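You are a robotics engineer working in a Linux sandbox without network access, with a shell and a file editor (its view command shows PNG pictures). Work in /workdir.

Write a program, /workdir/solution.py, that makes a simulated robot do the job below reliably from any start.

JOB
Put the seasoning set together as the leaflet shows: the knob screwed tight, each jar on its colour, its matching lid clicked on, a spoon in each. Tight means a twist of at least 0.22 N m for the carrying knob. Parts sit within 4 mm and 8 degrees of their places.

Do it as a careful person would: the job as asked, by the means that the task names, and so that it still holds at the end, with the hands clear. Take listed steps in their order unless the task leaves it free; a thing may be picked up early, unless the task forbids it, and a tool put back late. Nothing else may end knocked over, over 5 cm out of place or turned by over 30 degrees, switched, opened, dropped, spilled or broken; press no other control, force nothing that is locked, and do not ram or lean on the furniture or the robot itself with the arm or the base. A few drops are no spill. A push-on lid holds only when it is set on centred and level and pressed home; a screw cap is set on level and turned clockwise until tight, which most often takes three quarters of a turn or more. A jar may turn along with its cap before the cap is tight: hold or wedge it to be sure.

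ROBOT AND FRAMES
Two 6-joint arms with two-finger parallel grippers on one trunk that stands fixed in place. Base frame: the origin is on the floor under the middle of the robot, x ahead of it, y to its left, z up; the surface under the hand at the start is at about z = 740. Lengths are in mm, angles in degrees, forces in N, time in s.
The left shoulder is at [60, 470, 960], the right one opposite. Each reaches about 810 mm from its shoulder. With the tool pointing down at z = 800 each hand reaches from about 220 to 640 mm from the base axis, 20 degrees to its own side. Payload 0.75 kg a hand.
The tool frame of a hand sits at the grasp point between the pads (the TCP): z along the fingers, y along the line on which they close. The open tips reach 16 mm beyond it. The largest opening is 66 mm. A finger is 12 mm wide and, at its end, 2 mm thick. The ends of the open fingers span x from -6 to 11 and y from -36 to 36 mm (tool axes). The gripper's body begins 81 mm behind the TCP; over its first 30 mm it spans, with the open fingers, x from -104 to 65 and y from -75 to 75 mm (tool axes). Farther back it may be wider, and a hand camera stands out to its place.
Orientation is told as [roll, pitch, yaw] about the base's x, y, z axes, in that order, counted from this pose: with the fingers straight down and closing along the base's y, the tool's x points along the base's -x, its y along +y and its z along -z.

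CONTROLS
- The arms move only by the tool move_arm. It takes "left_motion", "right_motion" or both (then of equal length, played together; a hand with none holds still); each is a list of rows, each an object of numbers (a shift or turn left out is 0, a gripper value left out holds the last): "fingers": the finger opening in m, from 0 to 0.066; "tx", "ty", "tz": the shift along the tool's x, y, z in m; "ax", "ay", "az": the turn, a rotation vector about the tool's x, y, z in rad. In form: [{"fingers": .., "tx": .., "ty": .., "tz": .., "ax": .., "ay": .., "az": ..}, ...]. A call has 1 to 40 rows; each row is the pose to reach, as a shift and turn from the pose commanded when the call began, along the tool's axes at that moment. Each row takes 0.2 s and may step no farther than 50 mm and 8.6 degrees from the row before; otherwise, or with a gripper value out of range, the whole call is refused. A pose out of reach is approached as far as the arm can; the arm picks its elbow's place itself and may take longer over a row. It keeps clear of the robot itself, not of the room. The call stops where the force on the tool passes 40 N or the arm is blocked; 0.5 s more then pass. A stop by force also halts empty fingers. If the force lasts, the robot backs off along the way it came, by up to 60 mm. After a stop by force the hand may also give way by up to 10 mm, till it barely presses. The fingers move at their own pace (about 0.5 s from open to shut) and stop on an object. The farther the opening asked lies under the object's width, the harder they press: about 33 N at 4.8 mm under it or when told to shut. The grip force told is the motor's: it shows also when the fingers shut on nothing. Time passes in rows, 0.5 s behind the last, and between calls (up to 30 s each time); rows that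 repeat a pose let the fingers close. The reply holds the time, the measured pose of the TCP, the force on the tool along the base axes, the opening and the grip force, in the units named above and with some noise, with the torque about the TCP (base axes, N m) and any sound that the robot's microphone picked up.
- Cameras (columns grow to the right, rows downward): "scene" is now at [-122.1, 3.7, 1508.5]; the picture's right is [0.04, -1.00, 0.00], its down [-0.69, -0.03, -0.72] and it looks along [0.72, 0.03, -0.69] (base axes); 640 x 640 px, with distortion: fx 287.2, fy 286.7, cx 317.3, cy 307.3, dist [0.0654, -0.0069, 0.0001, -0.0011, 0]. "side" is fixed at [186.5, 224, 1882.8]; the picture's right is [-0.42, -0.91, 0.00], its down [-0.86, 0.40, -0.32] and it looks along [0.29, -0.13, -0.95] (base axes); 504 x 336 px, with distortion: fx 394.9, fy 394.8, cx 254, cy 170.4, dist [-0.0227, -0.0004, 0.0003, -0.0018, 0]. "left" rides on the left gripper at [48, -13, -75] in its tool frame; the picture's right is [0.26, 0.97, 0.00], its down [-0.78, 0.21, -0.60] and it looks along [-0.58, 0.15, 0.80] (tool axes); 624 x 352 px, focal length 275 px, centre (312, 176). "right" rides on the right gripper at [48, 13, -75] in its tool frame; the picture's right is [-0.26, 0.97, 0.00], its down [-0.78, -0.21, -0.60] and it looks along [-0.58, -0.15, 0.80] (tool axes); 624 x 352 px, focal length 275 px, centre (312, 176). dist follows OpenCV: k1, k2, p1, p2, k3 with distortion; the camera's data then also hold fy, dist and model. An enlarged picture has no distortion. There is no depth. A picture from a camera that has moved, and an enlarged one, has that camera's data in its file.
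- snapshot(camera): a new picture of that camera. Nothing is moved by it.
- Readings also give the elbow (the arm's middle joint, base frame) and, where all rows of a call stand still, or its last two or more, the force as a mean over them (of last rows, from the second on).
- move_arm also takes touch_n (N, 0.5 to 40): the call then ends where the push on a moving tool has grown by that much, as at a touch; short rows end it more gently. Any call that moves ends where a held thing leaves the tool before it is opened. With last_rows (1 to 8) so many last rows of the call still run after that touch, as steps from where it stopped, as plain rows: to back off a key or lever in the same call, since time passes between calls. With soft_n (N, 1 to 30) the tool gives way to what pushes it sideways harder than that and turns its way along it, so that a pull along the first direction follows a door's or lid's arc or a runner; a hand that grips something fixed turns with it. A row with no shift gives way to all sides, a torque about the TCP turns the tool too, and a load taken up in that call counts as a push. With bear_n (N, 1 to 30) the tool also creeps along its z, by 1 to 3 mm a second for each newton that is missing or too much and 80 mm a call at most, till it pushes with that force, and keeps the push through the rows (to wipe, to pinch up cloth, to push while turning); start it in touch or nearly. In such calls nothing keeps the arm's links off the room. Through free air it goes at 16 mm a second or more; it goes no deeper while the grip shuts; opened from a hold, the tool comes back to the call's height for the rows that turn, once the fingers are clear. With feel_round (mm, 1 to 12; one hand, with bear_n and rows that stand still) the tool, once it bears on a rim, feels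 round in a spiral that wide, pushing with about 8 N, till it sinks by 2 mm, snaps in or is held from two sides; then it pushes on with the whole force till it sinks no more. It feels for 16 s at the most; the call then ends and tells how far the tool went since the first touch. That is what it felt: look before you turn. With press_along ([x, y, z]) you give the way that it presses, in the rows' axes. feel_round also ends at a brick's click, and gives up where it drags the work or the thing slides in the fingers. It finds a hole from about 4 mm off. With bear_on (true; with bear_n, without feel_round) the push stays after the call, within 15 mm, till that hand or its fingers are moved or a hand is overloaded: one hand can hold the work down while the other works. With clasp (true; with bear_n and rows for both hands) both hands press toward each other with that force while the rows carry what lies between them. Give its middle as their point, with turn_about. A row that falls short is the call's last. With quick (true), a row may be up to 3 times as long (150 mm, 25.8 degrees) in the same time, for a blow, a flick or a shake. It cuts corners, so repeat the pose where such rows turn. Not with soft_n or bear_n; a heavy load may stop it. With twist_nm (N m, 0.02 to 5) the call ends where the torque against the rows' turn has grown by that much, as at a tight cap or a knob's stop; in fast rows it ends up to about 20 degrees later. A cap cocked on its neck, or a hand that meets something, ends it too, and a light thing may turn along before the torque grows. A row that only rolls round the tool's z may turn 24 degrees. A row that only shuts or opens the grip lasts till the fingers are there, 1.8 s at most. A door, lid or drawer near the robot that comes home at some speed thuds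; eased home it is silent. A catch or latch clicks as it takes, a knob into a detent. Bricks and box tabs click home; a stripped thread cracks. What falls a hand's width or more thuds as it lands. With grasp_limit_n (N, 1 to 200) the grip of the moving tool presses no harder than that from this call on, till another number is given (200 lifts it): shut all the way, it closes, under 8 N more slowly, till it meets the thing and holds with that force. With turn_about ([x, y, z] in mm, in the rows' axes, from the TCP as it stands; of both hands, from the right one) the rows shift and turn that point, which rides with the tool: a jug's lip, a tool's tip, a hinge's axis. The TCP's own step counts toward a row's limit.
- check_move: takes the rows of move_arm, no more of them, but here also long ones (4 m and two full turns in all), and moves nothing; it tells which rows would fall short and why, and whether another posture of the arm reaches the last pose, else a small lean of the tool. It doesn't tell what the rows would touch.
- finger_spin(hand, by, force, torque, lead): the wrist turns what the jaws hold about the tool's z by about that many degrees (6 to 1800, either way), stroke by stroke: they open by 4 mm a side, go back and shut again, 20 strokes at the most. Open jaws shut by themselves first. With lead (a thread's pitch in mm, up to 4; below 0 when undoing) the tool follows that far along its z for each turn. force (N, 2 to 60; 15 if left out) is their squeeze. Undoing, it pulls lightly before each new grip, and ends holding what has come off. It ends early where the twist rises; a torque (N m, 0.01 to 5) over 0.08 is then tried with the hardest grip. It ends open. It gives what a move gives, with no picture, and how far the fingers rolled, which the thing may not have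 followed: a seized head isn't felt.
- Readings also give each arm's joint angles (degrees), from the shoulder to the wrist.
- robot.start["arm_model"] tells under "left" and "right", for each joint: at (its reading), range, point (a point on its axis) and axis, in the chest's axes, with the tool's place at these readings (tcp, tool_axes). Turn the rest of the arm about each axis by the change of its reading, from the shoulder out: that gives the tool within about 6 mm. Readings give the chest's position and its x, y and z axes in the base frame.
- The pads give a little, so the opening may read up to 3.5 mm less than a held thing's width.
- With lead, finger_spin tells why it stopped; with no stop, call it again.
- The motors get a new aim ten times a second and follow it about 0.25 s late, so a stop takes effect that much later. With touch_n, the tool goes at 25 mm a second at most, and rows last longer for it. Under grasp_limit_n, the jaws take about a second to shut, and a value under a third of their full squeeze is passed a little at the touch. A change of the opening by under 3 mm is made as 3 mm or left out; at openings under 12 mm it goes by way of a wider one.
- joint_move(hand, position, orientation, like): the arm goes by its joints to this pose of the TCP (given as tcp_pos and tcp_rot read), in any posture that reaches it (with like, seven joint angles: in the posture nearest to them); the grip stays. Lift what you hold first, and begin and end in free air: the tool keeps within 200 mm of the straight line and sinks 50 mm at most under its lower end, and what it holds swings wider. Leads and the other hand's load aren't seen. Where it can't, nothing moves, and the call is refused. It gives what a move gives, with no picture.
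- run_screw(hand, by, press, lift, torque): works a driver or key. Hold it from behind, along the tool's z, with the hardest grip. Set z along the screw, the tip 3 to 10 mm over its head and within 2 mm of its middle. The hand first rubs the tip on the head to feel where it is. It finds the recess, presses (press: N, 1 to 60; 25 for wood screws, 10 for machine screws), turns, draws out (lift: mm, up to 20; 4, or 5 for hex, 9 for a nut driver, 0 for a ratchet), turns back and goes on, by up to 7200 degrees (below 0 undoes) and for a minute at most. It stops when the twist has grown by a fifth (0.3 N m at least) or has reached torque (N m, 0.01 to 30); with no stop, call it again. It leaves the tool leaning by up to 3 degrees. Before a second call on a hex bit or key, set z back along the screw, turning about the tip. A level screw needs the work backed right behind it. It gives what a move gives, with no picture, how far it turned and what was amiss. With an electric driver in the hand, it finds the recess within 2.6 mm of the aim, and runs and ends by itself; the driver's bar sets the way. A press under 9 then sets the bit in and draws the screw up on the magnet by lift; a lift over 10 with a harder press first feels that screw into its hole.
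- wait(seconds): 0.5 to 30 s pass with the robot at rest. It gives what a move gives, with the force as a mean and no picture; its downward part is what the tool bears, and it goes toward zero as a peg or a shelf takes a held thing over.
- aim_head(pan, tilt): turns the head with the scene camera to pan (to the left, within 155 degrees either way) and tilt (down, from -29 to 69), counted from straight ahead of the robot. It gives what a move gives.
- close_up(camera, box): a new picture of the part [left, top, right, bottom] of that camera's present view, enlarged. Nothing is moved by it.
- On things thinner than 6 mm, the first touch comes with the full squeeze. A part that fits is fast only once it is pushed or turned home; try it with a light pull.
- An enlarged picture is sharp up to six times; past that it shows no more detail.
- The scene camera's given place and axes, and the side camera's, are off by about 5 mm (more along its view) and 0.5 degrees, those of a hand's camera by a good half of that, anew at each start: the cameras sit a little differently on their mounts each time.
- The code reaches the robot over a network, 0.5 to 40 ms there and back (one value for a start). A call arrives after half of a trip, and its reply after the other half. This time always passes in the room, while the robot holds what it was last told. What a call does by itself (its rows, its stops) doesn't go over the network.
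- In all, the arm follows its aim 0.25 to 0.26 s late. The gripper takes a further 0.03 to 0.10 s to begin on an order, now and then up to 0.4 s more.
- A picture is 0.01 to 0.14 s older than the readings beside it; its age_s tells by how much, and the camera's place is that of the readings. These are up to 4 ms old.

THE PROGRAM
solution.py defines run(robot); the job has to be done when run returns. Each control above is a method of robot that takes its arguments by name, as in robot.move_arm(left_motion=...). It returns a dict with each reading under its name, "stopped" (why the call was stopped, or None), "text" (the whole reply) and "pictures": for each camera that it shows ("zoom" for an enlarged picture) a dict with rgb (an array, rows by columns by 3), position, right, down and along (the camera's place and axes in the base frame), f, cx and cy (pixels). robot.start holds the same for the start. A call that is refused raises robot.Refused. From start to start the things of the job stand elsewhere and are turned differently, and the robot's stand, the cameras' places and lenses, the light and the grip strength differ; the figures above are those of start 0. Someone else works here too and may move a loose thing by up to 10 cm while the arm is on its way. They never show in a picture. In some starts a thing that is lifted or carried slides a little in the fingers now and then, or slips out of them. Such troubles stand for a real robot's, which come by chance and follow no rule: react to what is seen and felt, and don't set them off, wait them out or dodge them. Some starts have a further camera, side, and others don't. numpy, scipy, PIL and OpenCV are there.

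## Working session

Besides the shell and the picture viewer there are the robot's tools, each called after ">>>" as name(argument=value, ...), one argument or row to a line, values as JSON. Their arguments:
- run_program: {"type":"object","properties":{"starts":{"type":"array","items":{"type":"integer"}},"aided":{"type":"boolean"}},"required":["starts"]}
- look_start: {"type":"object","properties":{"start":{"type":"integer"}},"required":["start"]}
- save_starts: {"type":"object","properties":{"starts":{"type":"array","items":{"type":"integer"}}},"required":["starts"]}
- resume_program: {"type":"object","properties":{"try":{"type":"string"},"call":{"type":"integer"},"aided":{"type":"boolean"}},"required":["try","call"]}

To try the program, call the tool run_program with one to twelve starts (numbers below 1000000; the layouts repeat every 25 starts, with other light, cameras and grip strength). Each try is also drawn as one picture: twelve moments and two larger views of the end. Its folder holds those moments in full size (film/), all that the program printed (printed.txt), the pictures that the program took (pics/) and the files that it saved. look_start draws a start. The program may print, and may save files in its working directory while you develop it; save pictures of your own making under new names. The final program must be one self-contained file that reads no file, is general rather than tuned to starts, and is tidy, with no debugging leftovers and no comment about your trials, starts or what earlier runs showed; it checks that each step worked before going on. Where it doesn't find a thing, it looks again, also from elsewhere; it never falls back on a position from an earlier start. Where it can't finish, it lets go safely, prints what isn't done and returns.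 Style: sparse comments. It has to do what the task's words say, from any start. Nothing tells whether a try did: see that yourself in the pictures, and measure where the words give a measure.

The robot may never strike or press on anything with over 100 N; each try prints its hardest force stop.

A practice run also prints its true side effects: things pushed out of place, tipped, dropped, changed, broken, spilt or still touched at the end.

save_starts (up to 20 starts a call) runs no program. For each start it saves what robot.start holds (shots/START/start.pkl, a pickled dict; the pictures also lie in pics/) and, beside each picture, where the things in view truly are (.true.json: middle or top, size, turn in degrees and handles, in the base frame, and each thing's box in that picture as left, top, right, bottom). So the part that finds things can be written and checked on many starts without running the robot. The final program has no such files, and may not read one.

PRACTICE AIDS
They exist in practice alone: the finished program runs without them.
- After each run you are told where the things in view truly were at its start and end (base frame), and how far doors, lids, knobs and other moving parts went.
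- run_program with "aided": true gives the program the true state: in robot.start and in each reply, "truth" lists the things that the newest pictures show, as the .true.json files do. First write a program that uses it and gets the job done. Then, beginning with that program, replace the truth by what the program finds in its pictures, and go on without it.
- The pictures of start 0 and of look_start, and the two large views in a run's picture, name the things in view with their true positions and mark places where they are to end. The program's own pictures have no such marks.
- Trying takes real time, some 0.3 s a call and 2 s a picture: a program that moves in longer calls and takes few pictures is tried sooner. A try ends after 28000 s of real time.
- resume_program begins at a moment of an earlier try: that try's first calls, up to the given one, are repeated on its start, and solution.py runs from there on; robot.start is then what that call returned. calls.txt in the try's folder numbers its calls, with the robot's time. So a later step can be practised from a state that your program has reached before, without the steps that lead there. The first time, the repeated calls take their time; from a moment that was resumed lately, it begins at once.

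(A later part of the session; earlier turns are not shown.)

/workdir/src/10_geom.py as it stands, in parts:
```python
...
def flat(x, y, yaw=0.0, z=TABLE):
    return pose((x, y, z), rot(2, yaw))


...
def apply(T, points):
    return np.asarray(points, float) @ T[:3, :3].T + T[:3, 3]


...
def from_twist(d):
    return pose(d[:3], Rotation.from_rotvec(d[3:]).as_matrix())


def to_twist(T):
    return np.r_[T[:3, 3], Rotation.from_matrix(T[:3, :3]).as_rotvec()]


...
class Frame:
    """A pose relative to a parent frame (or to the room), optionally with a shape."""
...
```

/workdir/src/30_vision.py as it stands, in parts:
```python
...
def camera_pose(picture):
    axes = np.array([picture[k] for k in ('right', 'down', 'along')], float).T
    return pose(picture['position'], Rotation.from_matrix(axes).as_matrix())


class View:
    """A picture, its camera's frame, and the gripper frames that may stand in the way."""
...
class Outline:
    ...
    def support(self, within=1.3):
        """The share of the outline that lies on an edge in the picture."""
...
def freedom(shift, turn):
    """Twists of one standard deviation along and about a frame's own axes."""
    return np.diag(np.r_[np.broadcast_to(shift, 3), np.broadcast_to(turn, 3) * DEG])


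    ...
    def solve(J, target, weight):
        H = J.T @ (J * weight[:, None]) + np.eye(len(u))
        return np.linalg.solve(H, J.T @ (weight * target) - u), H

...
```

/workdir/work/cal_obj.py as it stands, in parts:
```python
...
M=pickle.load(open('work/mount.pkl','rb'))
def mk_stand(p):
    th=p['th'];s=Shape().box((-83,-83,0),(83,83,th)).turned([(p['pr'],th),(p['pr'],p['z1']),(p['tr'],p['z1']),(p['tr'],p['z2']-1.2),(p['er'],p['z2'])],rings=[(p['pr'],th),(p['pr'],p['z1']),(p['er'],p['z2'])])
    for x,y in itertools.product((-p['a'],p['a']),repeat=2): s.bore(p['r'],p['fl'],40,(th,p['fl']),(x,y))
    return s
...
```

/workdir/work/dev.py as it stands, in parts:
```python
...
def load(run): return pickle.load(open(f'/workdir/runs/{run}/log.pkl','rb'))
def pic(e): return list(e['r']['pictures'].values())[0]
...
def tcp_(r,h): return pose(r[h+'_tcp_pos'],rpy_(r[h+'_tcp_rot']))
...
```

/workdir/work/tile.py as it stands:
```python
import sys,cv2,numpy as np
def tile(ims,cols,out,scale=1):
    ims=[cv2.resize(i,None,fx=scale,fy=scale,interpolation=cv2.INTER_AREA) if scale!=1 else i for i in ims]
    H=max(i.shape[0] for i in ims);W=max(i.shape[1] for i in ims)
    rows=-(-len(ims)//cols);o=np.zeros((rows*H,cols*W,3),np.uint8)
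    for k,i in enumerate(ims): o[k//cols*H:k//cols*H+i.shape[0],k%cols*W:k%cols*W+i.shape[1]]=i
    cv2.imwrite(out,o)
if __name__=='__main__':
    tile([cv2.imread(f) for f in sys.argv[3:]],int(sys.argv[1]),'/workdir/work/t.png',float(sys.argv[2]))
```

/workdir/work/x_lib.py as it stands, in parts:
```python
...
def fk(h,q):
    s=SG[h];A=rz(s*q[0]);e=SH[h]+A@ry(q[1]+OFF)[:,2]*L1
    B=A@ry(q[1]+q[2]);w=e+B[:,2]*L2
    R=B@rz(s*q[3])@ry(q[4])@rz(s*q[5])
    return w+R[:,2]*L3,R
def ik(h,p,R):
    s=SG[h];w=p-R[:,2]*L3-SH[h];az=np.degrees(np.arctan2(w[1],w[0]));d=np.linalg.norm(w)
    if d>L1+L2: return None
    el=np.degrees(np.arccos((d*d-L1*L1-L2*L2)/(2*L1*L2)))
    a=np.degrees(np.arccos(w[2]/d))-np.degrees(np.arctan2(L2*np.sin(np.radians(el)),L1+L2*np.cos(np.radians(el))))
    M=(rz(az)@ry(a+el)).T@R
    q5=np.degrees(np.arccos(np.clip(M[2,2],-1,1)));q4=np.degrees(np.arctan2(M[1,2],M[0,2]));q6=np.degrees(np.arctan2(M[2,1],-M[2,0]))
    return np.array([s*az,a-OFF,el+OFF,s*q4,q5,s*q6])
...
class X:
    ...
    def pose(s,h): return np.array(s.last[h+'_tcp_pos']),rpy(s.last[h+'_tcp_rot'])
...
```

View /workdir/work/t.png

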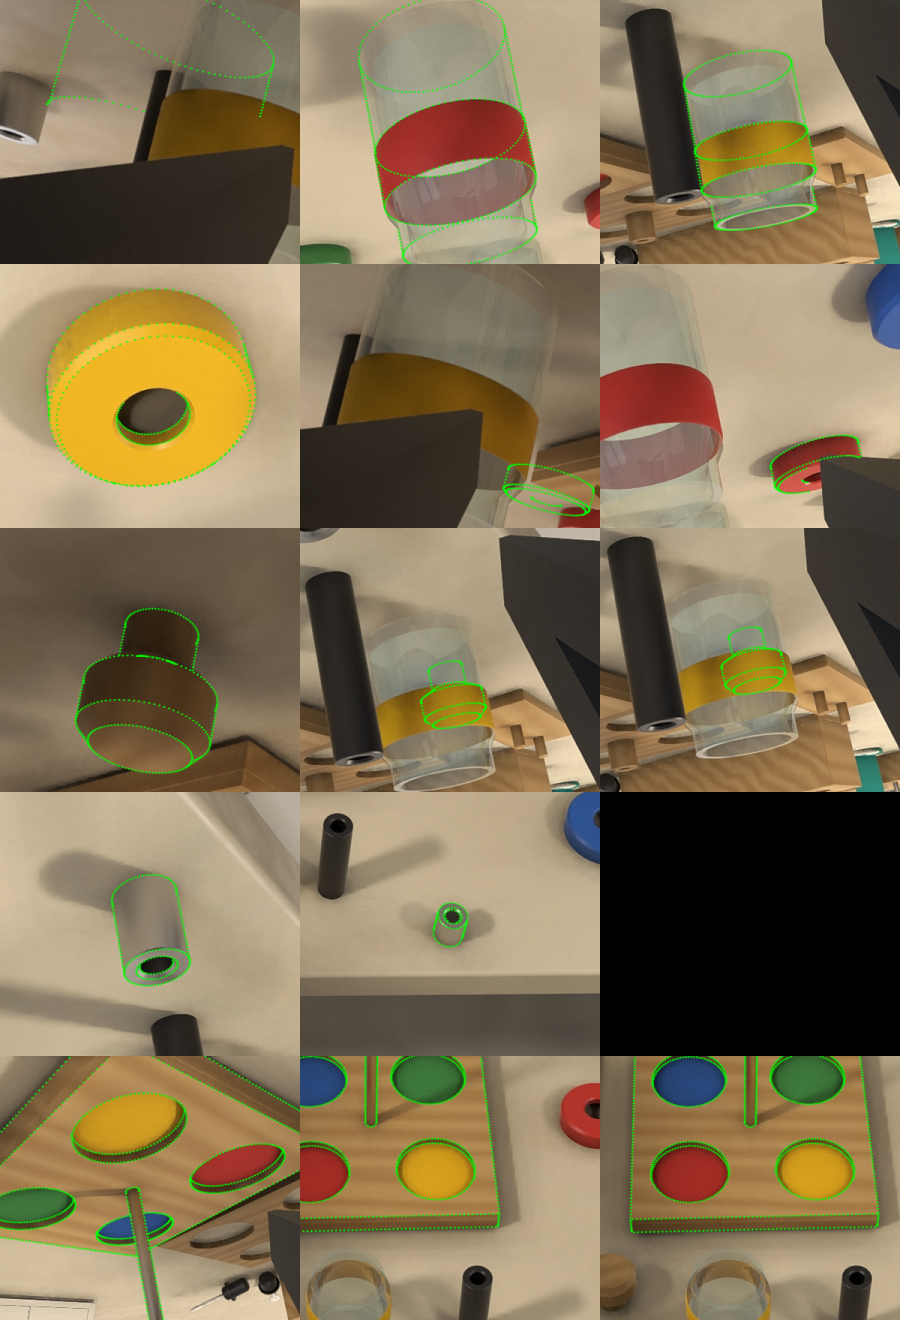

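```bash
cd /workdir; cat > work/arm_err.py <<'EOF'
exec(open('work/cal_obj.py').read().split("if __name__")[0])
import x_lib as xl
ST=mk_stand(dict(th=14.5,a=43,r=26.85,fl=9.7,pr=4,tr=3.9,er=3,z1=135.6,z2=147.5))
def mountcal(h,pics):
    best=None
    for dz in(-7,-3.5,0,3.5,7):
        mount=Frame(M[h]@pose((0,0,dz)));g=[(View(p,mount),[Frame(pose((0,s*w/2,0)),shape=FINGERS[s]) for s in(-1,1)],6) for p,w in pics]
        o,_=fit(g,{mount:freedom((2.5,2.5,3.5),.2)});sc=np.mean([x.support() for x in o])
        if best is None or sc>best[0]: best=(sc,mount.T)
    return best
out={}
for run,S in(('008_start0',flat(511,-15,-89)),('008_start5',flat(563,-3,79))):
    L=load(run)
    for h in M:
        sc,mt=mountcal(h,[(pic(e),e['last'][h+'_gripper_width']) for e in L if e['kind']=='pic' and e['tag']=='fingers' and e['cam']==h and e['last'][h+'_gripper_width']>40])
        print(run,h,sc,to_twist(inv(M[h])@mt)/[1,1,1,DEG,DEG,DEG])
        rows=[];prev=None
        for e in L:
            if e['kind']=='pic' and e['cam']==h and e['tag'] in('cal','step'):
                p=pic(e);T=camera_pose(p)@inv(M[h]);best=None
                for tw in ([None] if e['tag']=='cal' or prev is None else [prev]):
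                    tool=Frame(T.copy() if tw is None else T@tw);cam=Frame(mt,tool);bl=[Frame(pose((0,s*33,0)),tool,FINGERS[s]) for s in(-1,1)]
                    v=View(p,cam,bl);b=Frame(S,shape=ST)
                    for k in range(2): o,c=fit([(v,[b],40 if k==0 else 0)],{tool:freedom(8,3)})
                if e['tag']=='step': prev=inv(T)@tool.T
                rows.append(dict(tag=e['tag'],T=T,true=tool.T.copy(),cov=c[tool],sup=o[0].support(),cmd=e['cmd'][h],F=e['last'][h+'_ft_force']))
        out[run,h]=rows
pickle.dump(out,open('work/arm_err.pkl','wb'))
for k,rows in out.items():
    print(k)
    for r in rows[:30 if k[0]=='008_start0' and k[1]=='right' else 8]:
        q=xl.ik(k[1],r['T'][:3,3],r['T'][:3,:3]);qt=xl.ik(k[1],r['true'][:3,3],r['true'][:3,:3])
        print(np.round(r['sup'],2),q.round(0),None if qt is None else qt-q,r['true'][:3,3]-r['T'][:3,3],np.sqrt(np.diag(r['cov']))[[0,3]]/[1,DEG])
EOF
python3 work/arm_err.py
```

```text
008_start0 left 0.9855423605423606 [-1.87 -1.21 -2.58  0.   -0.   -0.  ]
008_start0 right 0.8819444444444443 [ 0.98  2.84 -3.94 -0.02 -0.07  0.2 ]
008_start5 left 0.9740151642325555 [-1.2   0.08 -6.05  0.05 -0.03 -0.06]
008_start5 right 0.9775371687136394 [-0.34 -0.55  1.78  0.03 -0.06  0.2 ]
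('008_start0', 'left')
0.91 [ 54.   7. 106. -18.  48.  52.] [ 1.79  1.33 -0.69 -4.4   0.39  3.28] [ 0.86 -5.85 -2.86] [1.12 0.28]
0.86 [ 69.  26.  66. -26.  80.  49.] [ 1.31  1.62 -1.41 -3.65  0.72  2.09] [ 1.53 -5.76 -1.11] [1.42 0.22]
0.9 [ 80.  35.  73. -53.  76. -48.] [ 1.09  1.57 -1.43 -3.56  0.37  1.78] [ -1.08 -10.33   2.73] [1.29 0.27]
0.87 [ 81.  39.  53. -39.  93.  54.] [ 1.06  2.25 -2.59 -3.51  1.15  1.43] [ 0.52 -7.1   0.55] [1.25 0.26]
0.82 [ 22.  -2. 131.  69.  38.  -0.] [ 1.98  0.7  -0.46 -3.84 -0.72  2.6 ] [-7.31 -5.58 -8.13] [1.23 0.24]
0.86 [ 41. -11. 117.  16.  44. -16.] [ 2.31  1.07 -0.7  -5.22 -0.13  4.19] [-0.7  -4.24 -5.16] [1.68 0.25]
0.91 [41. 21. 94. 17. 21. 90.] [ 1.5   1.24 -1.26 -5.13  0.69  3.65] [-4.1  -8.9  -6.55] [0.36 0.18]
0.91 [ 22.  32.  67.  27.  67. 163.] [ 1.46  0.47 -0.19 -3.49 -0.38  2.06] [-2.26 -3.19 -7.9 ] [0.76 0.19]
('008_start0', 'right')
0.82 [ 21.  -1. 112.  29.  46. -76.] [ 0.87  0.74 -0.39 -2.03 -0.23 -0.92] [ 0.32  1.78 -4.91] [1.19 0.27]
0.89 [ 12.  29.  57.  41.  98. -19.] [ 1.3   0.33 -0.78 -2.53  0.08 -0.18] [-1.29  3.92 -4.44] [1.7  0.27]
0.87 [ 17.  14.  86.  31.  72. -96.] [ 0.92  0.62 -0.61 -2.15  0.1  -0.66] [ 0.    1.31 -5.12] [1.33 0.25]
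0.84 [ 62. -27. 139. -35.  36.  -2.] [ 1.11  1.14 -0.33 -2.88  0.06  0.26] [ 1.06  4.66 -0.81] [1.83 0.31]
0.85 [41. 27. 74. 18. 54. 39.] [ 0.77  0.89 -0.74 -2.03  0.27 -0.83] [-0.58  2.57 -6.04] [0.75 0.15]
0.83 [ 32.   7.  99.   9.  54. -25.] [ 1.01  0.63 -0.23 -2.32 -0.23 -0.5 ] [ 0.38  2.04 -4.15] [1.32 0.23]
0.8 [ 81.  -4. 118. -65.  61. -17.] [ 0.46  0.72 -0.84 -1.26  0.08 -1.83] [-0.21  6.86  3.43] [1.77 0.31]
0.87 [ 18.  24.  93.  56.  61. -27.] [ 0.88  0.41 -0.18 -1.99 -0.36 -0.8 ] [-3.65  2.46 -7.14] [0.82 0.19]
0.92 [  86.    9.  110.  -64.   71. -105.] [ 0.5   0.77 -0.42 -1.67 -0.06 -1.03] [-0.65  6.49  1.05] [2.12 0.28]
0.97 [ 37.   9.  85.   4.  55. 131.] [ 1.99  2.45 -3.71 -3.83  2.69  0.72] [ 2.03 10.43 -1.18] [4.85 0.63]
0.92 [ 54.  23.  68.  -4.  76. 101.] [ 0.89  0.57  0.14 -2.16 -0.41 -0.79] [ 0.33  1.84 -5.05] [1.51 0.34]
0.92 [ 33.  21.  66.   2.  79. -27.] [ 1.11  0.45  0.   -2.34 -0.28 -0.51] [ 0.2   2.38 -3.89] [2.15 0.53]
0.87 [ 16.  17.  80.  31.  66. 149.] [ 1.14  0.37 -0.4  -2.5  -0.06 -0.41] [-1.11  2.87 -4.6 ] [1.25 0.23]
0.83 [ 42.  22.  61. -12.  77. -41.] [ 1.09  0.75 -0.52 -2.35  0.24 -0.61] [ 0.39  3.41 -2.16] [1.79 0.24]
0.86 [ 52.  21.  85.  -8.  56. -22.] [ 0.73  0.73 -0.31 -2.04 -0.09 -0.81] [ 0.71  2.2  -3.63] [0.82 0.22]
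0.92 [ 54.  30.  57. -10.  71. 104.] [ 0.64  0.87 -0.62 -1.77  0.14 -1.07] [ 0.97  2.52 -3.81] [0.96 0.19]
0.78 [35.  6. 91. 11. 71. 46.] [ 0.9   1.33 -2.1  -2.24  1.71 -0.55] [2.87 1.75 0.03] [1.71 0.32]
0.84 [ 69.   5. 109. -33.  55. -38.] [ 0.57  0.68 -0.34 -1.75  0.02 -1.14] [ 1.43  3.43 -0.42] [1.07 0.25]
0.89 [46. 11. 77.  8. 72. 51.] [ 0.69  0.61 -0.05 -1.86 -0.25 -1.1 ] [ 1.53  1.16 -5.27] [1.6  0.24]
0.85 [  7.  42.  53.  46. 105. -73.] [ 0.78 -0.62  1.24 -2.26 -0.82 -1.33] [-3.65  1.17 -6.02] [1.22 0.3 ]
0.88 [ 19.  -3.  97.  22.  65. -94.] [ 1.23  0.48 -0.4  -2.42 -0.03 -0.33] [ 0.13  2.04 -3.6 ] [1.9  0.31]
0.86 [ 49.  14.  93. -12.  54. -96.] [ 0.73  0.81 -0.82 -1.84  0.57 -1.14] [ 1.23  2.76 -1.34] [0.56 0.21]
0.86 [20. 34. 60. 47. 83.  4.] [ 1.12  0.18  0.04 -2.42 -0.46 -0.78] [-3.04  3.58 -7.86] [0.87 0.23]
0.85 [ 16.   7.  86.  19.  73. -61.] [ 1.38  0.25 -0.08 -2.53 -0.3  -0.05] [-0.58  2.63 -3.76] [2.01 0.31]
0.86 [ 74.  25.  60. -25.  83. 149.] [ 0.6   0.51  0.   -1.71 -0.18 -0.98] [ 0.4   2.11 -1.93] [1.81 0.3 ]
0.85 [ 72.  46.  37. -27.  93. 109.] [ 0.65 -0.05  0.92 -1.69 -0.67 -0.72] [-0.89  1.09 -1.63] [1.28 0.21]
0.87 [ 30.  42.  42.  12.  79. -84.] [ 0.94  0.96 -1.09 -2.26  0.43 -0.7 ] [ 0.11  2.79 -5.24] [0.97 0.16]
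0.85 [  15.   35.   46.   19.   99. -150.] [ 1.05  0.81 -1.1  -2.22  0.52 -0.57] [ 0.52  2.34 -3.97] [1.42 0.25]
0.86 [ 59.   1. 106. -19.  47.  40.] [ 1.    0.69 -0.23 -2.33  0.12 -0.25] [-0.35  3.32 -1.94] [1.35 0.22]
0.9 [  33.    9.   92.   20.   43. -148.] [ 1.17  0.59 -0.33 -2.7  -0.16 -0.31] [-1.49  4.3  -4.77] [0.94 0.29]
('008_start5', 'left')
0.94 [ 47.  12. 101. -15.  48.  42.] [-0.26  0.05  0.83  1.31 -1.14  0.14] [-2.1  -0.35 -4.92] [1.09 0.32]
0.89 [ 63.  28.  62. -25.  78.  42.] [-0.43 -0.18  0.86  1.56 -0.84  0.18] [-1.32  0.06 -5.04] [1.21 0.23]
0.92 [ 74.  35.  73. -54.  71. -52.] [-0.37  0.85 -1.26  1.78  0.92 -0.47] [ 0.42  0.94 -5.17] [1.32 0.25]
0.87 [ 75.  39.  53. -39.  90.  50.] [-0.45  0.46 -0.4   1.65 -0.03  0.02] [-0.25 -0.42 -5.76] [1.15 0.27]
0.83 [ 16.   6. 122.  66.  43.  -0.] [-0.05  0.24  1.22  3.91 -0.96 -2.99] [ 0.57 -1.06 -2.56] [1.26 0.24]
0.85 [ 34.  -4. 111.  21.  46. -26.] [-0.28  0.02  0.71  1.84 -0.63 -0.69] [-1.27 -1.08 -2.37] [1.69 0.26]
0.92 [35. 27. 84. 22. 27. 81.] [-0.21 -0.03  0.77  1.46 -1.06 -0.32] [ 0.67  1.38 -2.22] [0.7  0.34]
0.9 [ 19.  44.  47.  26.  77. 163.] [-0.13 -0.78  1.55  0.68 -1.05 -0.21] [-1.07 -0.01  0.56] [0.89 0.21]
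('008_start5', 'right')
0.97 [ 34.  18.  71.   6.  59. 128.] [ 1.46  4.9  -8.44 -3.2   7.13  3.96] [ 5.33 10.13 -2.14] [4.94 0.55]
0.9 [51. 33. 51. -3. 83. 97.] [-0.02  2.06 -2.97 -1.21  3.03  2.17] [ 3.37 -2.91 -4.45] [0.83 0.19]
0.93 [ 31.  34.  43.   2.  88. -29.] [ 0.5   1.46 -1.78 -1.91  1.88  2.62] [ 0.71 -1.62 -5.41] [2.13 0.48]
0.87 [ 16.  29.  62.  30.  72. 152.] [ 0.54  2.09 -3.13 -1.74  2.83  3.27] [ 0.71  1.81 -6.12] [1.25 0.24]
0.86 [ 39.  36.  38. -11.  86. -46.] [ 0.3   2.36 -3.51 -1.64  2.87  2.18] [ 2.31 -1.58 -4.57] [1.84 0.24]
0.87 [ 48.  31.  72.  -6.  60. -28.] [ 0.01  1.02 -0.81 -1.52  1.34  2.25] [ 2.65 -4.16 -5.75] [0.56 0.16]
0.89 [50. 46. 30. -9. 82. 98.] [-0.11  4.45 -7.88 -0.84  5.55  1.7 ] [ 3.41 -2.78 -5.31] [0.81 0.17]
0.84 [32. 16. 78. 11. 76. 44.] [ 0.16  1.83 -2.34 -1.64  2.83  2.5 ] [ 2.5  -2.84 -4.25] [1.27 0.24]
```

```bash
cd /workdir; cat > /tmp/t.py <<'EOF'
exec(open('work/dev.py').read())
import x_lib as xl
out=pickle.load(open('work/arm_err.pkl','rb'))
def FK(h,q): return pose(*xl.fk(h,q))
def jac(h,q):
    T=FK(h,q);return np.array([to_twist(inv(T)@FK(h,q+0.01*e))/0.01 for e in np.eye(6)]).T
def grav(h,q):
    # potential of point masses: elbow, wrist, hand
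    def U(q):
        p,R=xl.fk(h,q);e=np.cos((q[1]+11.3)*DEG)*306;w=p-R[:,2]*199.7
        return np.array([e,w[2],(w+R@[-8,0,100])[2]])
    G=np.array([-(U(q+.01*e)-U(q))/.01/DEG for e in np.eye(6)])
    return G@[0.9,0.9,0.8]*9.81e-3
def worldJ(T,S):
    B=[]
    for k in range(6):
        d=np.zeros(6);d[k]=1e-3 if k<3 else 1e-5;W=pose(S)@from_twist(d)@pose(-S);B.append(to_twist(inv(T)@W@T)/d[k])
    return np.array(B).T
for (run,h),rows in out.items():
    S=np.array([511,-15,760.]) if run=='008_start0' else np.array([563,-3,760.])
    for model in ('off','sag','sag+bl','sag+bl+dir'):
        A=[];y=[];Ws=[];qp=None
        for r in rows:
            if r['tag']!='cal': continue
            q=xl.ik(h,r['T'][:3,3],r['T'][:3,:3]);J=jac(h,q);g=grav(h,q);dq=np.sign(q-qp) if qp is not None else np.zeros(6);qp=q
            cols=[J*3,worldJ(r['T'],S)*[1,1,.3,0,0,.5*DEG],freedom(.7,.2)]
            if 'sag' in model: cols.append((J*g)*[0,.3,.3,.5,.5,0])
            if 'bl' in model: cols.append((J*np.tanh(g/0.05))*[0,0,0,.5,.5,.5])
            if 'dir' in model: cols.append(J*dq*.3)
            A.append(np.hstack(cols));y.append(to_twist(inv(r['T'])@r['true']));Ws.append(r['cov']+(J*.08)@(J*.08).T)
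        H=np.eye(A[0].shape[1])+sum(a.T@np.linalg.solve(w,a) for a,w in zip(A,Ws));u=np.linalg.solve(H,sum(a.T@np.linalg.solve(w,b) for a,w,b in zip(A,Ws,y)))
        res=[b-a@u for a,b in zip(A,y)];chi=np.mean([e@np.linalg.solve(w,e) for e,w in zip(res,Ws)])
        rr=[r for r in rows if r['tag']=='cal']
        atS=np.array([r['T'][:3,:3]@(e[:3]+np.cross(e[3:],apply(inv(r['T']),S))) for e,r in zip(res,rr)])
        print(run,h,model,'chi',round(chi,1),'atS',atS.std(0),'rot',np.array(res)[:,3:].std(0)/DEG,'off',u[:6]*3,'sag',u[18:24]*[0,.3,.3,.5,.5,0] if 'sag' in model else '','bl',u[24:30]*.5 if 'bl' in model else '',u[30:]*.3)
rows=out['008_start0','right'];S=np.array([511,-15,760.]);r0=None
for r in rows:
    if r['tag']=='step':
        e=to_twist(inv(r['T'])@r['true']);a=r['T'][:3,:3]@(e[:3]+np.cross(e[3:],apply(inv(r['T']),S)));r0=a if r0 is None else r0;print((a-r0).round(1),end=' ')
EOF
python3 /tmp/t.py
```

```text
008_start0 left off chi 2.4 atS [0.53 0.65 0.88] rot [0.15 0.19 0.14] off [ 1.12  0.64 -0.31 -3.36  0.01  1.37] sag  bl  []
008_start0 left sag chi 2.0 atS [0.53 0.48 0.8 ] rot [0.14 0.19 0.11] off [ 1.13  0.64  0.19 -3.36  0.04  1.38] sag [ 0.   -0.01 -0.1   0.26  0.2   0.  ] bl  []
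008_start0 left sag+bl chi 1.9 atS [0.55 0.47 0.78] rot [0.14 0.19 0.1 ] off [ 1.13  0.64  0.16 -3.36  0.04  1.37] sag [ 0.   -0.01 -0.1   0.19  0.31  0.  ] bl [ 0.    0.    0.    0.03 -0.03 -0.  ] []
008_start0 left sag+bl+dir chi 1.9 atS [0.49 0.46 0.79] rot [0.14 0.19 0.1 ] off [ 1.13  0.72 -0.02 -3.36  0.05  1.37] sag [ 0.   -0.01 -0.07  0.15  0.29  0.  ] bl [ 0.    0.    0.    0.03 -0.01 -0.01] [-0.02  0.01  0.03 -0.01 -0.02  0.02]
008_start0 right off chi 2.4 atS [0.46 0.62 0.73] rot [0.28 0.31 0.12] off [ 0.69  0.6  -0.31 -1.85  0.02 -1.16] sag  bl  []
008_start0 right sag chi 1.9 atS [0.45 0.47 0.78] rot [0.24 0.29 0.11] off [ 0.69  0.51 -0.24 -1.84  0.07 -1.16] sag [ 0.   -0.01  0.01  0.36  0.02  0.  ] bl  []
008_start0 right sag+bl chi 1.9 atS [0.45 0.46 0.78] rot [0.24 0.29 0.11] off [ 0.69  0.5  -0.24 -1.84  0.08 -1.16] sag [ 0.   -0.01  0.01  0.38 -0.03  0.  ] bl [ 0.    0.    0.   -0.01  0.02  0.04] []
008_start0 right sag+bl+dir chi 1.8 atS [0.49 0.41 0.78] rot [0.23 0.29 0.11] off [ 0.69  0.53 -0.34 -1.84  0.06 -1.17] sag [ 0.   -0.01  0.03  0.32 -0.1   0.  ] bl [0.   0.   0.   0.   0.02 0.07] [-0.03 -0.01 -0.01 -0.03 -0.02 -0.02]
008_start5 left off chi 2.2 atS [0.77 0.55 0.85] rot [0.16 0.18 0.13] off [-0.4   0.39 -0.34  1.3   0.06 -0.47] sag  bl  []
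008_start5 left sag chi 1.9 atS [0.69 0.49 0.67] rot [0.16 0.18 0.09] off [-0.39  0.45 -0.53  1.31  0.08 -0.46] sag [ 0.   -0.02  0.05  0.28  0.09  0.  ] bl  []
008_start5 left sag+bl chi 1.8 atS [0.67 0.48 0.68] rot [0.16 0.18 0.09] off [-0.39  0.45 -0.56  1.31  0.09 -0.46] sag [ 0.   -0.02  0.05  0.2   0.21  0.  ] bl [ 0.    0.    0.    0.04 -0.04  0.03] []
008_start5 left sag+bl+dir chi 1.8 atS [0.66 0.5  0.68] rot [0.17 0.19 0.09] off [-0.39  0.51 -0.53  1.3   0.08 -0.46] sag [ 0.   -0.02  0.04  0.2   0.19  0.  ] bl [ 0.    0.    0.    0.03 -0.02  0.02] [-0.01 -0.   -0.01 -0.   -0.03  0.02]
008_start5 right off chi 2.3 atS [0.5  0.42 0.86] rot [0.23 0.4  0.14] off [ 0.25  0.59 -0.38 -1.57  1.61  3.  ] sag  bl  []
008_start5 right sag chi 2.1 atS [0.46 0.42 0.71] rot [0.22 0.39 0.13] off [ 0.26  0.76  0.05 -1.58  1.63  3.04] sag [ 0.   -0.02 -0.1   0.14  0.23  0.  ] bl  []
008_start5 right sag+bl chi 2.1 atS [0.46 0.42 0.7 ] rot [0.22 0.39 0.13] off [ 0.26  0.75  0.03 -1.58  1.64  3.03] sag [ 0.   -0.02 -0.1   0.15  0.31  0.  ] bl [ 0.    0.    0.   -0.   -0.03  0.05] []
008_start5 right sag+bl+dir chi 2.0 atS [0.42 0.45 0.71] rot [0.22 0.39 0.12] off [ 0.26  0.84 -0.12 -1.58  1.64  3.04] sag [ 0.   -0.02 -0.08  0.08  0.31  0.  ] bl [ 0.    0.    0.    0.01 -0.05  0.04] [-0.03  0.01  0.02 -0.02  0.    0.03]
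[0. 0. 0.] [-0.  -0.2  0.1] [0.  0.1 0. ] [0.5 0.5 0.6] [0.2 0.5 0.6] [0.2 0.5 0.6] [ 0.1 -0.1  0.3] [-0.1  0.  -0.4] [-0.1  0.1 -0.4] [ 0.1 -0.  -0.4] [ 0.  -0.1 -0.4] [-0.5 -0.  -0.1] [-0.5  0.  -0. ] [-0.2  0.2 -0.3] [-0.2  0.2 -0.4] [-0.4  0.  -0.4] [-0.3 -0.1 -0.2] [-0.4  0.2  0.1] [-0.8  0.1  0.3] [-0.8  0.7  0.1] [-0.9  0.6  0.1] [-0.7  0.6 -0.3] [-0.9  0.3  0.2] [ 0.1  0.1 -0.3] [ 0.1  0.1 -0.4] [-0.3 -0.3  0.2] [-0.3  0.   0.3] [-0.   0.4 -0.5] [ 0.1  0.5 -0.6] [-0.1 -0.1  0.2] [-0.  -0.1  0.2] [ 0.2  0.1 -0.6] [ 0.3  0.1 -0.6] [ 0.1 -0.  -0.3] [-0.1 -0.  -0.2] [-0.3  0.1  0.3] [-0.2  0.1  0.2] [-0.1  0.1  0.1] [-0.1  0.2 -0.1] [ 0.3  0.2 -0.6] [ 0.  -0.1 -0.3] [-0.1 -0.3 -0.2] [-0.3 -0.4  0.1] [ 0.2  0.3 -0.4] [ 0.1  0.1 -0.3] [-0.  -0.  -0.1] [ 0.5 -0.  -0.5] [ 0.3 -0.  -0.8] 
```

```bash
cd /workdir; cat > /tmp/t2.py <<'EOF'
exec(open('/tmp/t.py').read().split('def worldJ')[0])
for run in ('008_start0','008_start5'):
  L=load(run)
  for h in ('left','right'):
    E=[e for e in L if e['kind']=='pic' and e['tag']=='cal' and e['cam']==h]
    qc=np.array([xl.ik(h,*e['cmd'][h]) for e in E]);qm=np.array([xl.ik(h,tcp_(e['last'],h)[:3,3],tcp_(e['last'],h)[:3,:3]) for e in E])
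    G=np.array([grav(h,q) for q in qc])[1:];D=np.diff(qc,axis=0);lag=(qm-qc)[1:]
    print(run,h,'G mean',G.mean(0),G.std(0))
    for j in range(6):
        ok=np.abs(D[:,j])>3;A=np.c_[G[:,j],np.sign(D[:,j]),np.sign(D[:,j])*np.abs(G[:,j]-(G[:,j].mean() if j in(1,2) else 0))*0+np.sign(D[:,j])*(np.abs(G[:,j])-np.abs(G[:,j]).mean())][ok]
        x=np.linalg.solve(A.T@A+1e-3*np.eye(3),A.T@lag[ok,j]);print('   ',j,np.round(x,3).tolist(),'res',np.round((lag[ok,j]-A@x).std(),2),'raw',np.round(lag[ok,j].std(),2))
EOF
python3 /tmp/t2.py
```

```text
008_start0 left G mean [ 0.    8.41  4.98 -0.02  0.12  0.  ] [0.   2.54 0.27 0.34 0.21 0.03]
    0 [0.0, -0.096, 0.0] res 0.09 raw 0.13
    1 [0.119, -0.762, -0.053] res 0.09 raw 0.59
    2 [0.083, -0.328, -0.135] res 0.15 raw 0.37
    3 [0.596, -0.102, -0.116] res 0.19 raw 0.34
    4 [0.405, -0.103, 0.347] res 0.14 raw 0.2
    5 [-1.759, -0.149, 1.439] res 0.24 raw 0.28
008_start0 right G mean [ 0.    8.57  5.11 -0.06  0.18  0.  ] [0.   1.87 0.21 0.32 0.18 0.03]
    0 [0.0, -0.071, 0.0] res 0.08 raw 0.1
    1 [0.115, -0.724, -0.035] res 0.12 raw 0.63
    2 [0.091, -0.412, 0.143] res 0.2 raw 0.46
    3 [0.689, -0.065, 0.096] res 0.14 raw 0.29
    4 [0.35, -0.123, -0.269] res 0.18 raw 0.25
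    5 [0.977, -0.183, 0.943] res 0.14 raw 0.22
008_start5 left G mean [ 0.    8.88  5.03 -0.05  0.14  0.  ] [0.   2.4  0.25 0.33 0.19 0.03]
    0 [0.0, -0.092, 0.0] res 0.12 raw 0.15
    1 [0.117, -0.7, -0.066] res 0.19 raw 0.61
    2 [0.089, -0.348, -0.175] res 0.3 raw 0.47
    3 [0.665, -0.235, -0.057] res 0.24 raw 0.48
    4 [0.314, -0.139, 0.228] res 0.27 raw 0.3
    5 [-1.602, -0.24, 3.98] res 0.26 raw 0.36
008_start5 right G mean [ 0.    9.01  5.15 -0.06  0.24  0.  ] [0.   1.72 0.2  0.25 0.14 0.03]
    0 [0.0, -0.065, 0.0] res 0.11 raw 0.13
    1 [0.122, -0.746, -0.038] res 0.08 raw 0.69
    2 [0.08, -0.352, -0.099] res 0.17 raw 0.39
    3 [0.537, -0.093, -0.296] res 0.14 raw 0.28
    4 [0.451, -0.139, -0.032] res 0.15 raw 0.23
    5 [-0.539, -0.17, 2.293] res 0.14 raw 0.23
```

```bash
cd /workdir && ls && ls src work runs shots && wc -l src/*.py work/*.py && cat src/10_geom.py src/20_shapes.py
```

```text
pics
runs
shots
solution.py
src
start0
work
runs:
002_start0
004_start0
005_start0
006_start0
007_start0
008_start0
008_start5

shots:
0
1
10
11
12
13
14
2
3
4
5
6
7
8
9

src:
10_geom.py
20_shapes.py
30_vision.py

work:
arm_err.pkl
arm_err.py
c_guard.png
c_jar.png
c_knob.png
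c_lid.png
c_long.png
c_short.png
c_stand.png
cal_finger.py
cal_obj.py
dev.py
m0.png
m1.png
m2.png
mont.py
mount.pkl
t.png
t1.png
tile.py
x_lib.py
  182 src/10_geom.py
   11 src/20_shapes.py
  213 src/30_vision.py
   33 work/arm_err.py
   29 work/cal_finger.py
   63 work/cal_obj.py
   54 work/dev.py
   23 work/mont.py
    9 work/tile.py
   72 work/x_lib.py
  689 total
"""Assembles the seasoning set with two arms, guided by the head and hand cameras."""
import itertools

import cv2
import numpy as np
from scipy.spatial import ConvexHull
from scipy.spatial.transform import Rotation

TABLE = 740.0
UP = np.array([0.0, 0.0, 1.0])
DEG = np.pi / 180


# ---------------------------------------------------------------- geometry (mm, degrees)

def rot(axis, angle):
    i, j = (axis + 1) % 3, (axis + 2) % 3
    R = np.eye(3)
    R[i, i] = R[j, j] = np.cos(angle * DEG)
    R[j, i] = np.sin(angle * DEG)
    R[i, j] = -R[j, i]
    return R


def pose(p=(0, 0, 0), R=None):
    T = np.eye(4)
    T[:3, 3] = p
    if R is not None:
        T[:3, :3] = R
    return T


def flat(x, y, yaw=0.0, z=TABLE):
    return pose((x, y, z), rot(2, yaw))


def inv(T):
    return pose(-T[:3, :3].T @ T[:3, 3], T[:3, :3].T)


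def apply(T, points):
    return np.asarray(points, float) @ T[:3, :3].T + T[:3, 3]


def shifted(T, by):
    return pose(T[:3, 3] + by, T[:3, :3])


def from_twist(d):
    return pose(d[:3], Rotation.from_rotvec(d[3:]).as_matrix())


def to_twist(T):
    return np.r_[T[:3, 3], Rotation.from_matrix(T[:3, :3]).as_rotvec()]


def norm(v):
    return np.linalg.norm(v, axis=-1)


def unit(v):
    v = np.asarray(v, float)
    return v / np.maximum(norm(v), 1e-9)[..., None]


def wrap(angle, period=360):
    return (angle + period / 2) % period - period / 2


def heading(v):
    return np.arctan2(v[1], v[0]) / DEG


def angle_between(a, b):
    return np.arccos(np.clip(unit(a) @ unit(b), -1, 1)) / DEG


def align(a, b):
    """The smallest rotation that takes direction a to direction b."""
    return Rotation.from_rotvec(unit(np.cross(a, b)) * angle_between(a, b) * DEG).as_matrix()


class Frame:
    """A pose relative to a parent frame (or to the room), optionally with a shape."""

    def __init__(self, T, parent=None, shape=None):
        self.T, self.parent, self.shape = T, parent, shape

    @property
    def world(self):
        return self.T if self.parent is None else self.parent.world @ self.T

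    @property
    def pos(self):
        return self.world[:3, 3]

    @property
    def axis(self):
        return self.world[:3, 2]

    def chain(self):
        return [self] + ([] if self.parent is None else self.parent.chain())

    def attach(self, parent):
        T = self.world
        self.T, self.parent = T if parent is None else inv(parent.world) @ T, parent


class Shape:
    """Turned solids, boxes and bores: edges to fit, and a distance for sight lines and clearance."""

    def __init__(self, opaque=True):
        self.rings, self.lines, self.cones, self.boxes, self.bores = [], [], [], [], []
        self.hulls, self.outlined, self.opaque = [], [], opaque
        self.lo, self.hi = np.full(3, np.inf), np.full(3, -np.inf)

    def _grow(self, lo, hi):
        self.lo, self.hi = np.minimum(self.lo, lo), np.maximum(self.hi, hi)
        self.middle, self.radius = (self.lo + self.hi) / 2, norm(self.hi - self.lo) / 2
        return self

    def turned(self, profile, rings=None, outline=True):
        for (r0, z0), (r1, z1) in zip(profile, profile[1:]):
            if z1 > z0:
                self.cones.append((r0, z0, r1, z1))
                self.outlined += [(r0, z0, r1, z1)] * outline
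                r = max(r0, r1)
                self._grow((-r, -r, z0), (r, r, z1))
        self.rings += [(0, 0, z, r) for r, z in (profile if rings is None else rings)]
        return self

    def box(self, lo, hi, edges=True):
        self.boxes.append((np.array(lo, float), np.array(hi, float)))
        corners = list(itertools.product(*zip(lo, hi)))
        self.lines += [(a, b) for a, b in itertools.combinations(corners, 2)
                       if edges and np.count_nonzero(np.subtract(a, b)) == 1]
        return self._grow(lo, hi)

    def hull(self, corners):
        self.hulls.append(np.unique(ConvexHull(corners).equations.round(6), axis=0))
        return self._grow(np.min(corners, 0), np.max(corners, 0))

    def bore(self, r, z0, z1, rings, at=(0, 0)):
        self.bores.append((*at, r, z0, z1))
        self.rings += [(*at, z, r) for z in rings]
        return self

    def distance(self, P):
        r, z = np.hypot(P[..., 0], P[..., 1]), P[..., 2]
        d = np.full(r.shape, 1e3)
        for r0, z0, r1, z1 in self.cones:
            side, end = r - np.interp(z, (z0, z1), (r0, r1)), np.maximum(z0 - z, z - z1)
            d = np.minimum(d, np.where((side > 0) & (end > 0), np.hypot(side, end), np.maximum(side, end)))
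        for lo, hi in self.boxes:
            out = np.maximum(lo - P, P - hi)
            d = np.minimum(d, norm(np.maximum(out, 0)) + np.minimum(out.max(-1), 0))
        for planes in self.hulls:
            d = np.minimum(d, (P @ planes[:, :3].T + planes[:, 3]).max(-1))
        for x, y, radius, z0, z1 in self.bores:
            d = np.maximum(d, np.minimum(radius - np.hypot(P[..., 0] - x, P[..., 1] - y), np.minimum(z - z0, z1 - z)))
        return d

    def edges(self, eye, step):
        """Points and tangents on the creases, and on the outline as seen from the eye."""
        points, tangents = [], []
        for x, y, z, r in self.rings:
            a = np.linspace(0, 2 * np.pi, int(np.clip(2 * np.pi * r / step, 12, 90)), endpoint=False)
            points.append(np.c_[x + r * np.cos(a), y + r * np.sin(a), z + 0 * a])
            tangents.append(np.c_[-np.sin(a), np.cos(a), 0 * a])
        lines = list(self.lines)
        for r0, z0, r1, z1 in self.outlined:
            c = (r0 + (r1 - r0) * (eye[2] - z0) / (z1 - z0)) / max(np.hypot(eye[0], eye[1]), 1e-6)
            for side in (-1, 1) if abs(c) < 1 else ():
                a = np.arctan2(eye[1], eye[0]) + side * np.arccos(c)
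                lines.append([(r * np.cos(a), r * np.sin(a), z) for r, z in ((r0, z0), (r1, z1))])
        for a, b in np.array(lines, float).reshape(-1, 2, 3):
            n = int(np.clip(round(norm(b - a) / step), 0, 60))
            points.append(a + np.outer((np.arange(n) + 0.5) / max(n, 1), b - a))
            tangents.append(np.tile(unit(b - a), (n, 1)))
        return np.vstack(points), np.vstack(tangents)


def finger_shape(side):
    sections = ((16, -2, 8, 1.5), (-46, -25, 27, 22), (-57, -30, 30, 26), (-81, -20, 20, 26))
    shape = Shape().hull([(x, side * y, z) for z, x0, x1, t in sections for x in (x0, x1) for y in (0, t)])
    a, b, c = (-1.87, 0, 16), (8.03, 0, 16), (8.03, side * 1.52, 16)
    shape.lines += [(a, b), (b, c), (a, (-14.03, side * 3.22, -20)), (c, (15.47, side * 16.7, -20))]
    return shape


FINGERS = {side: finger_shape(side) for side in (-1, 1)}
```

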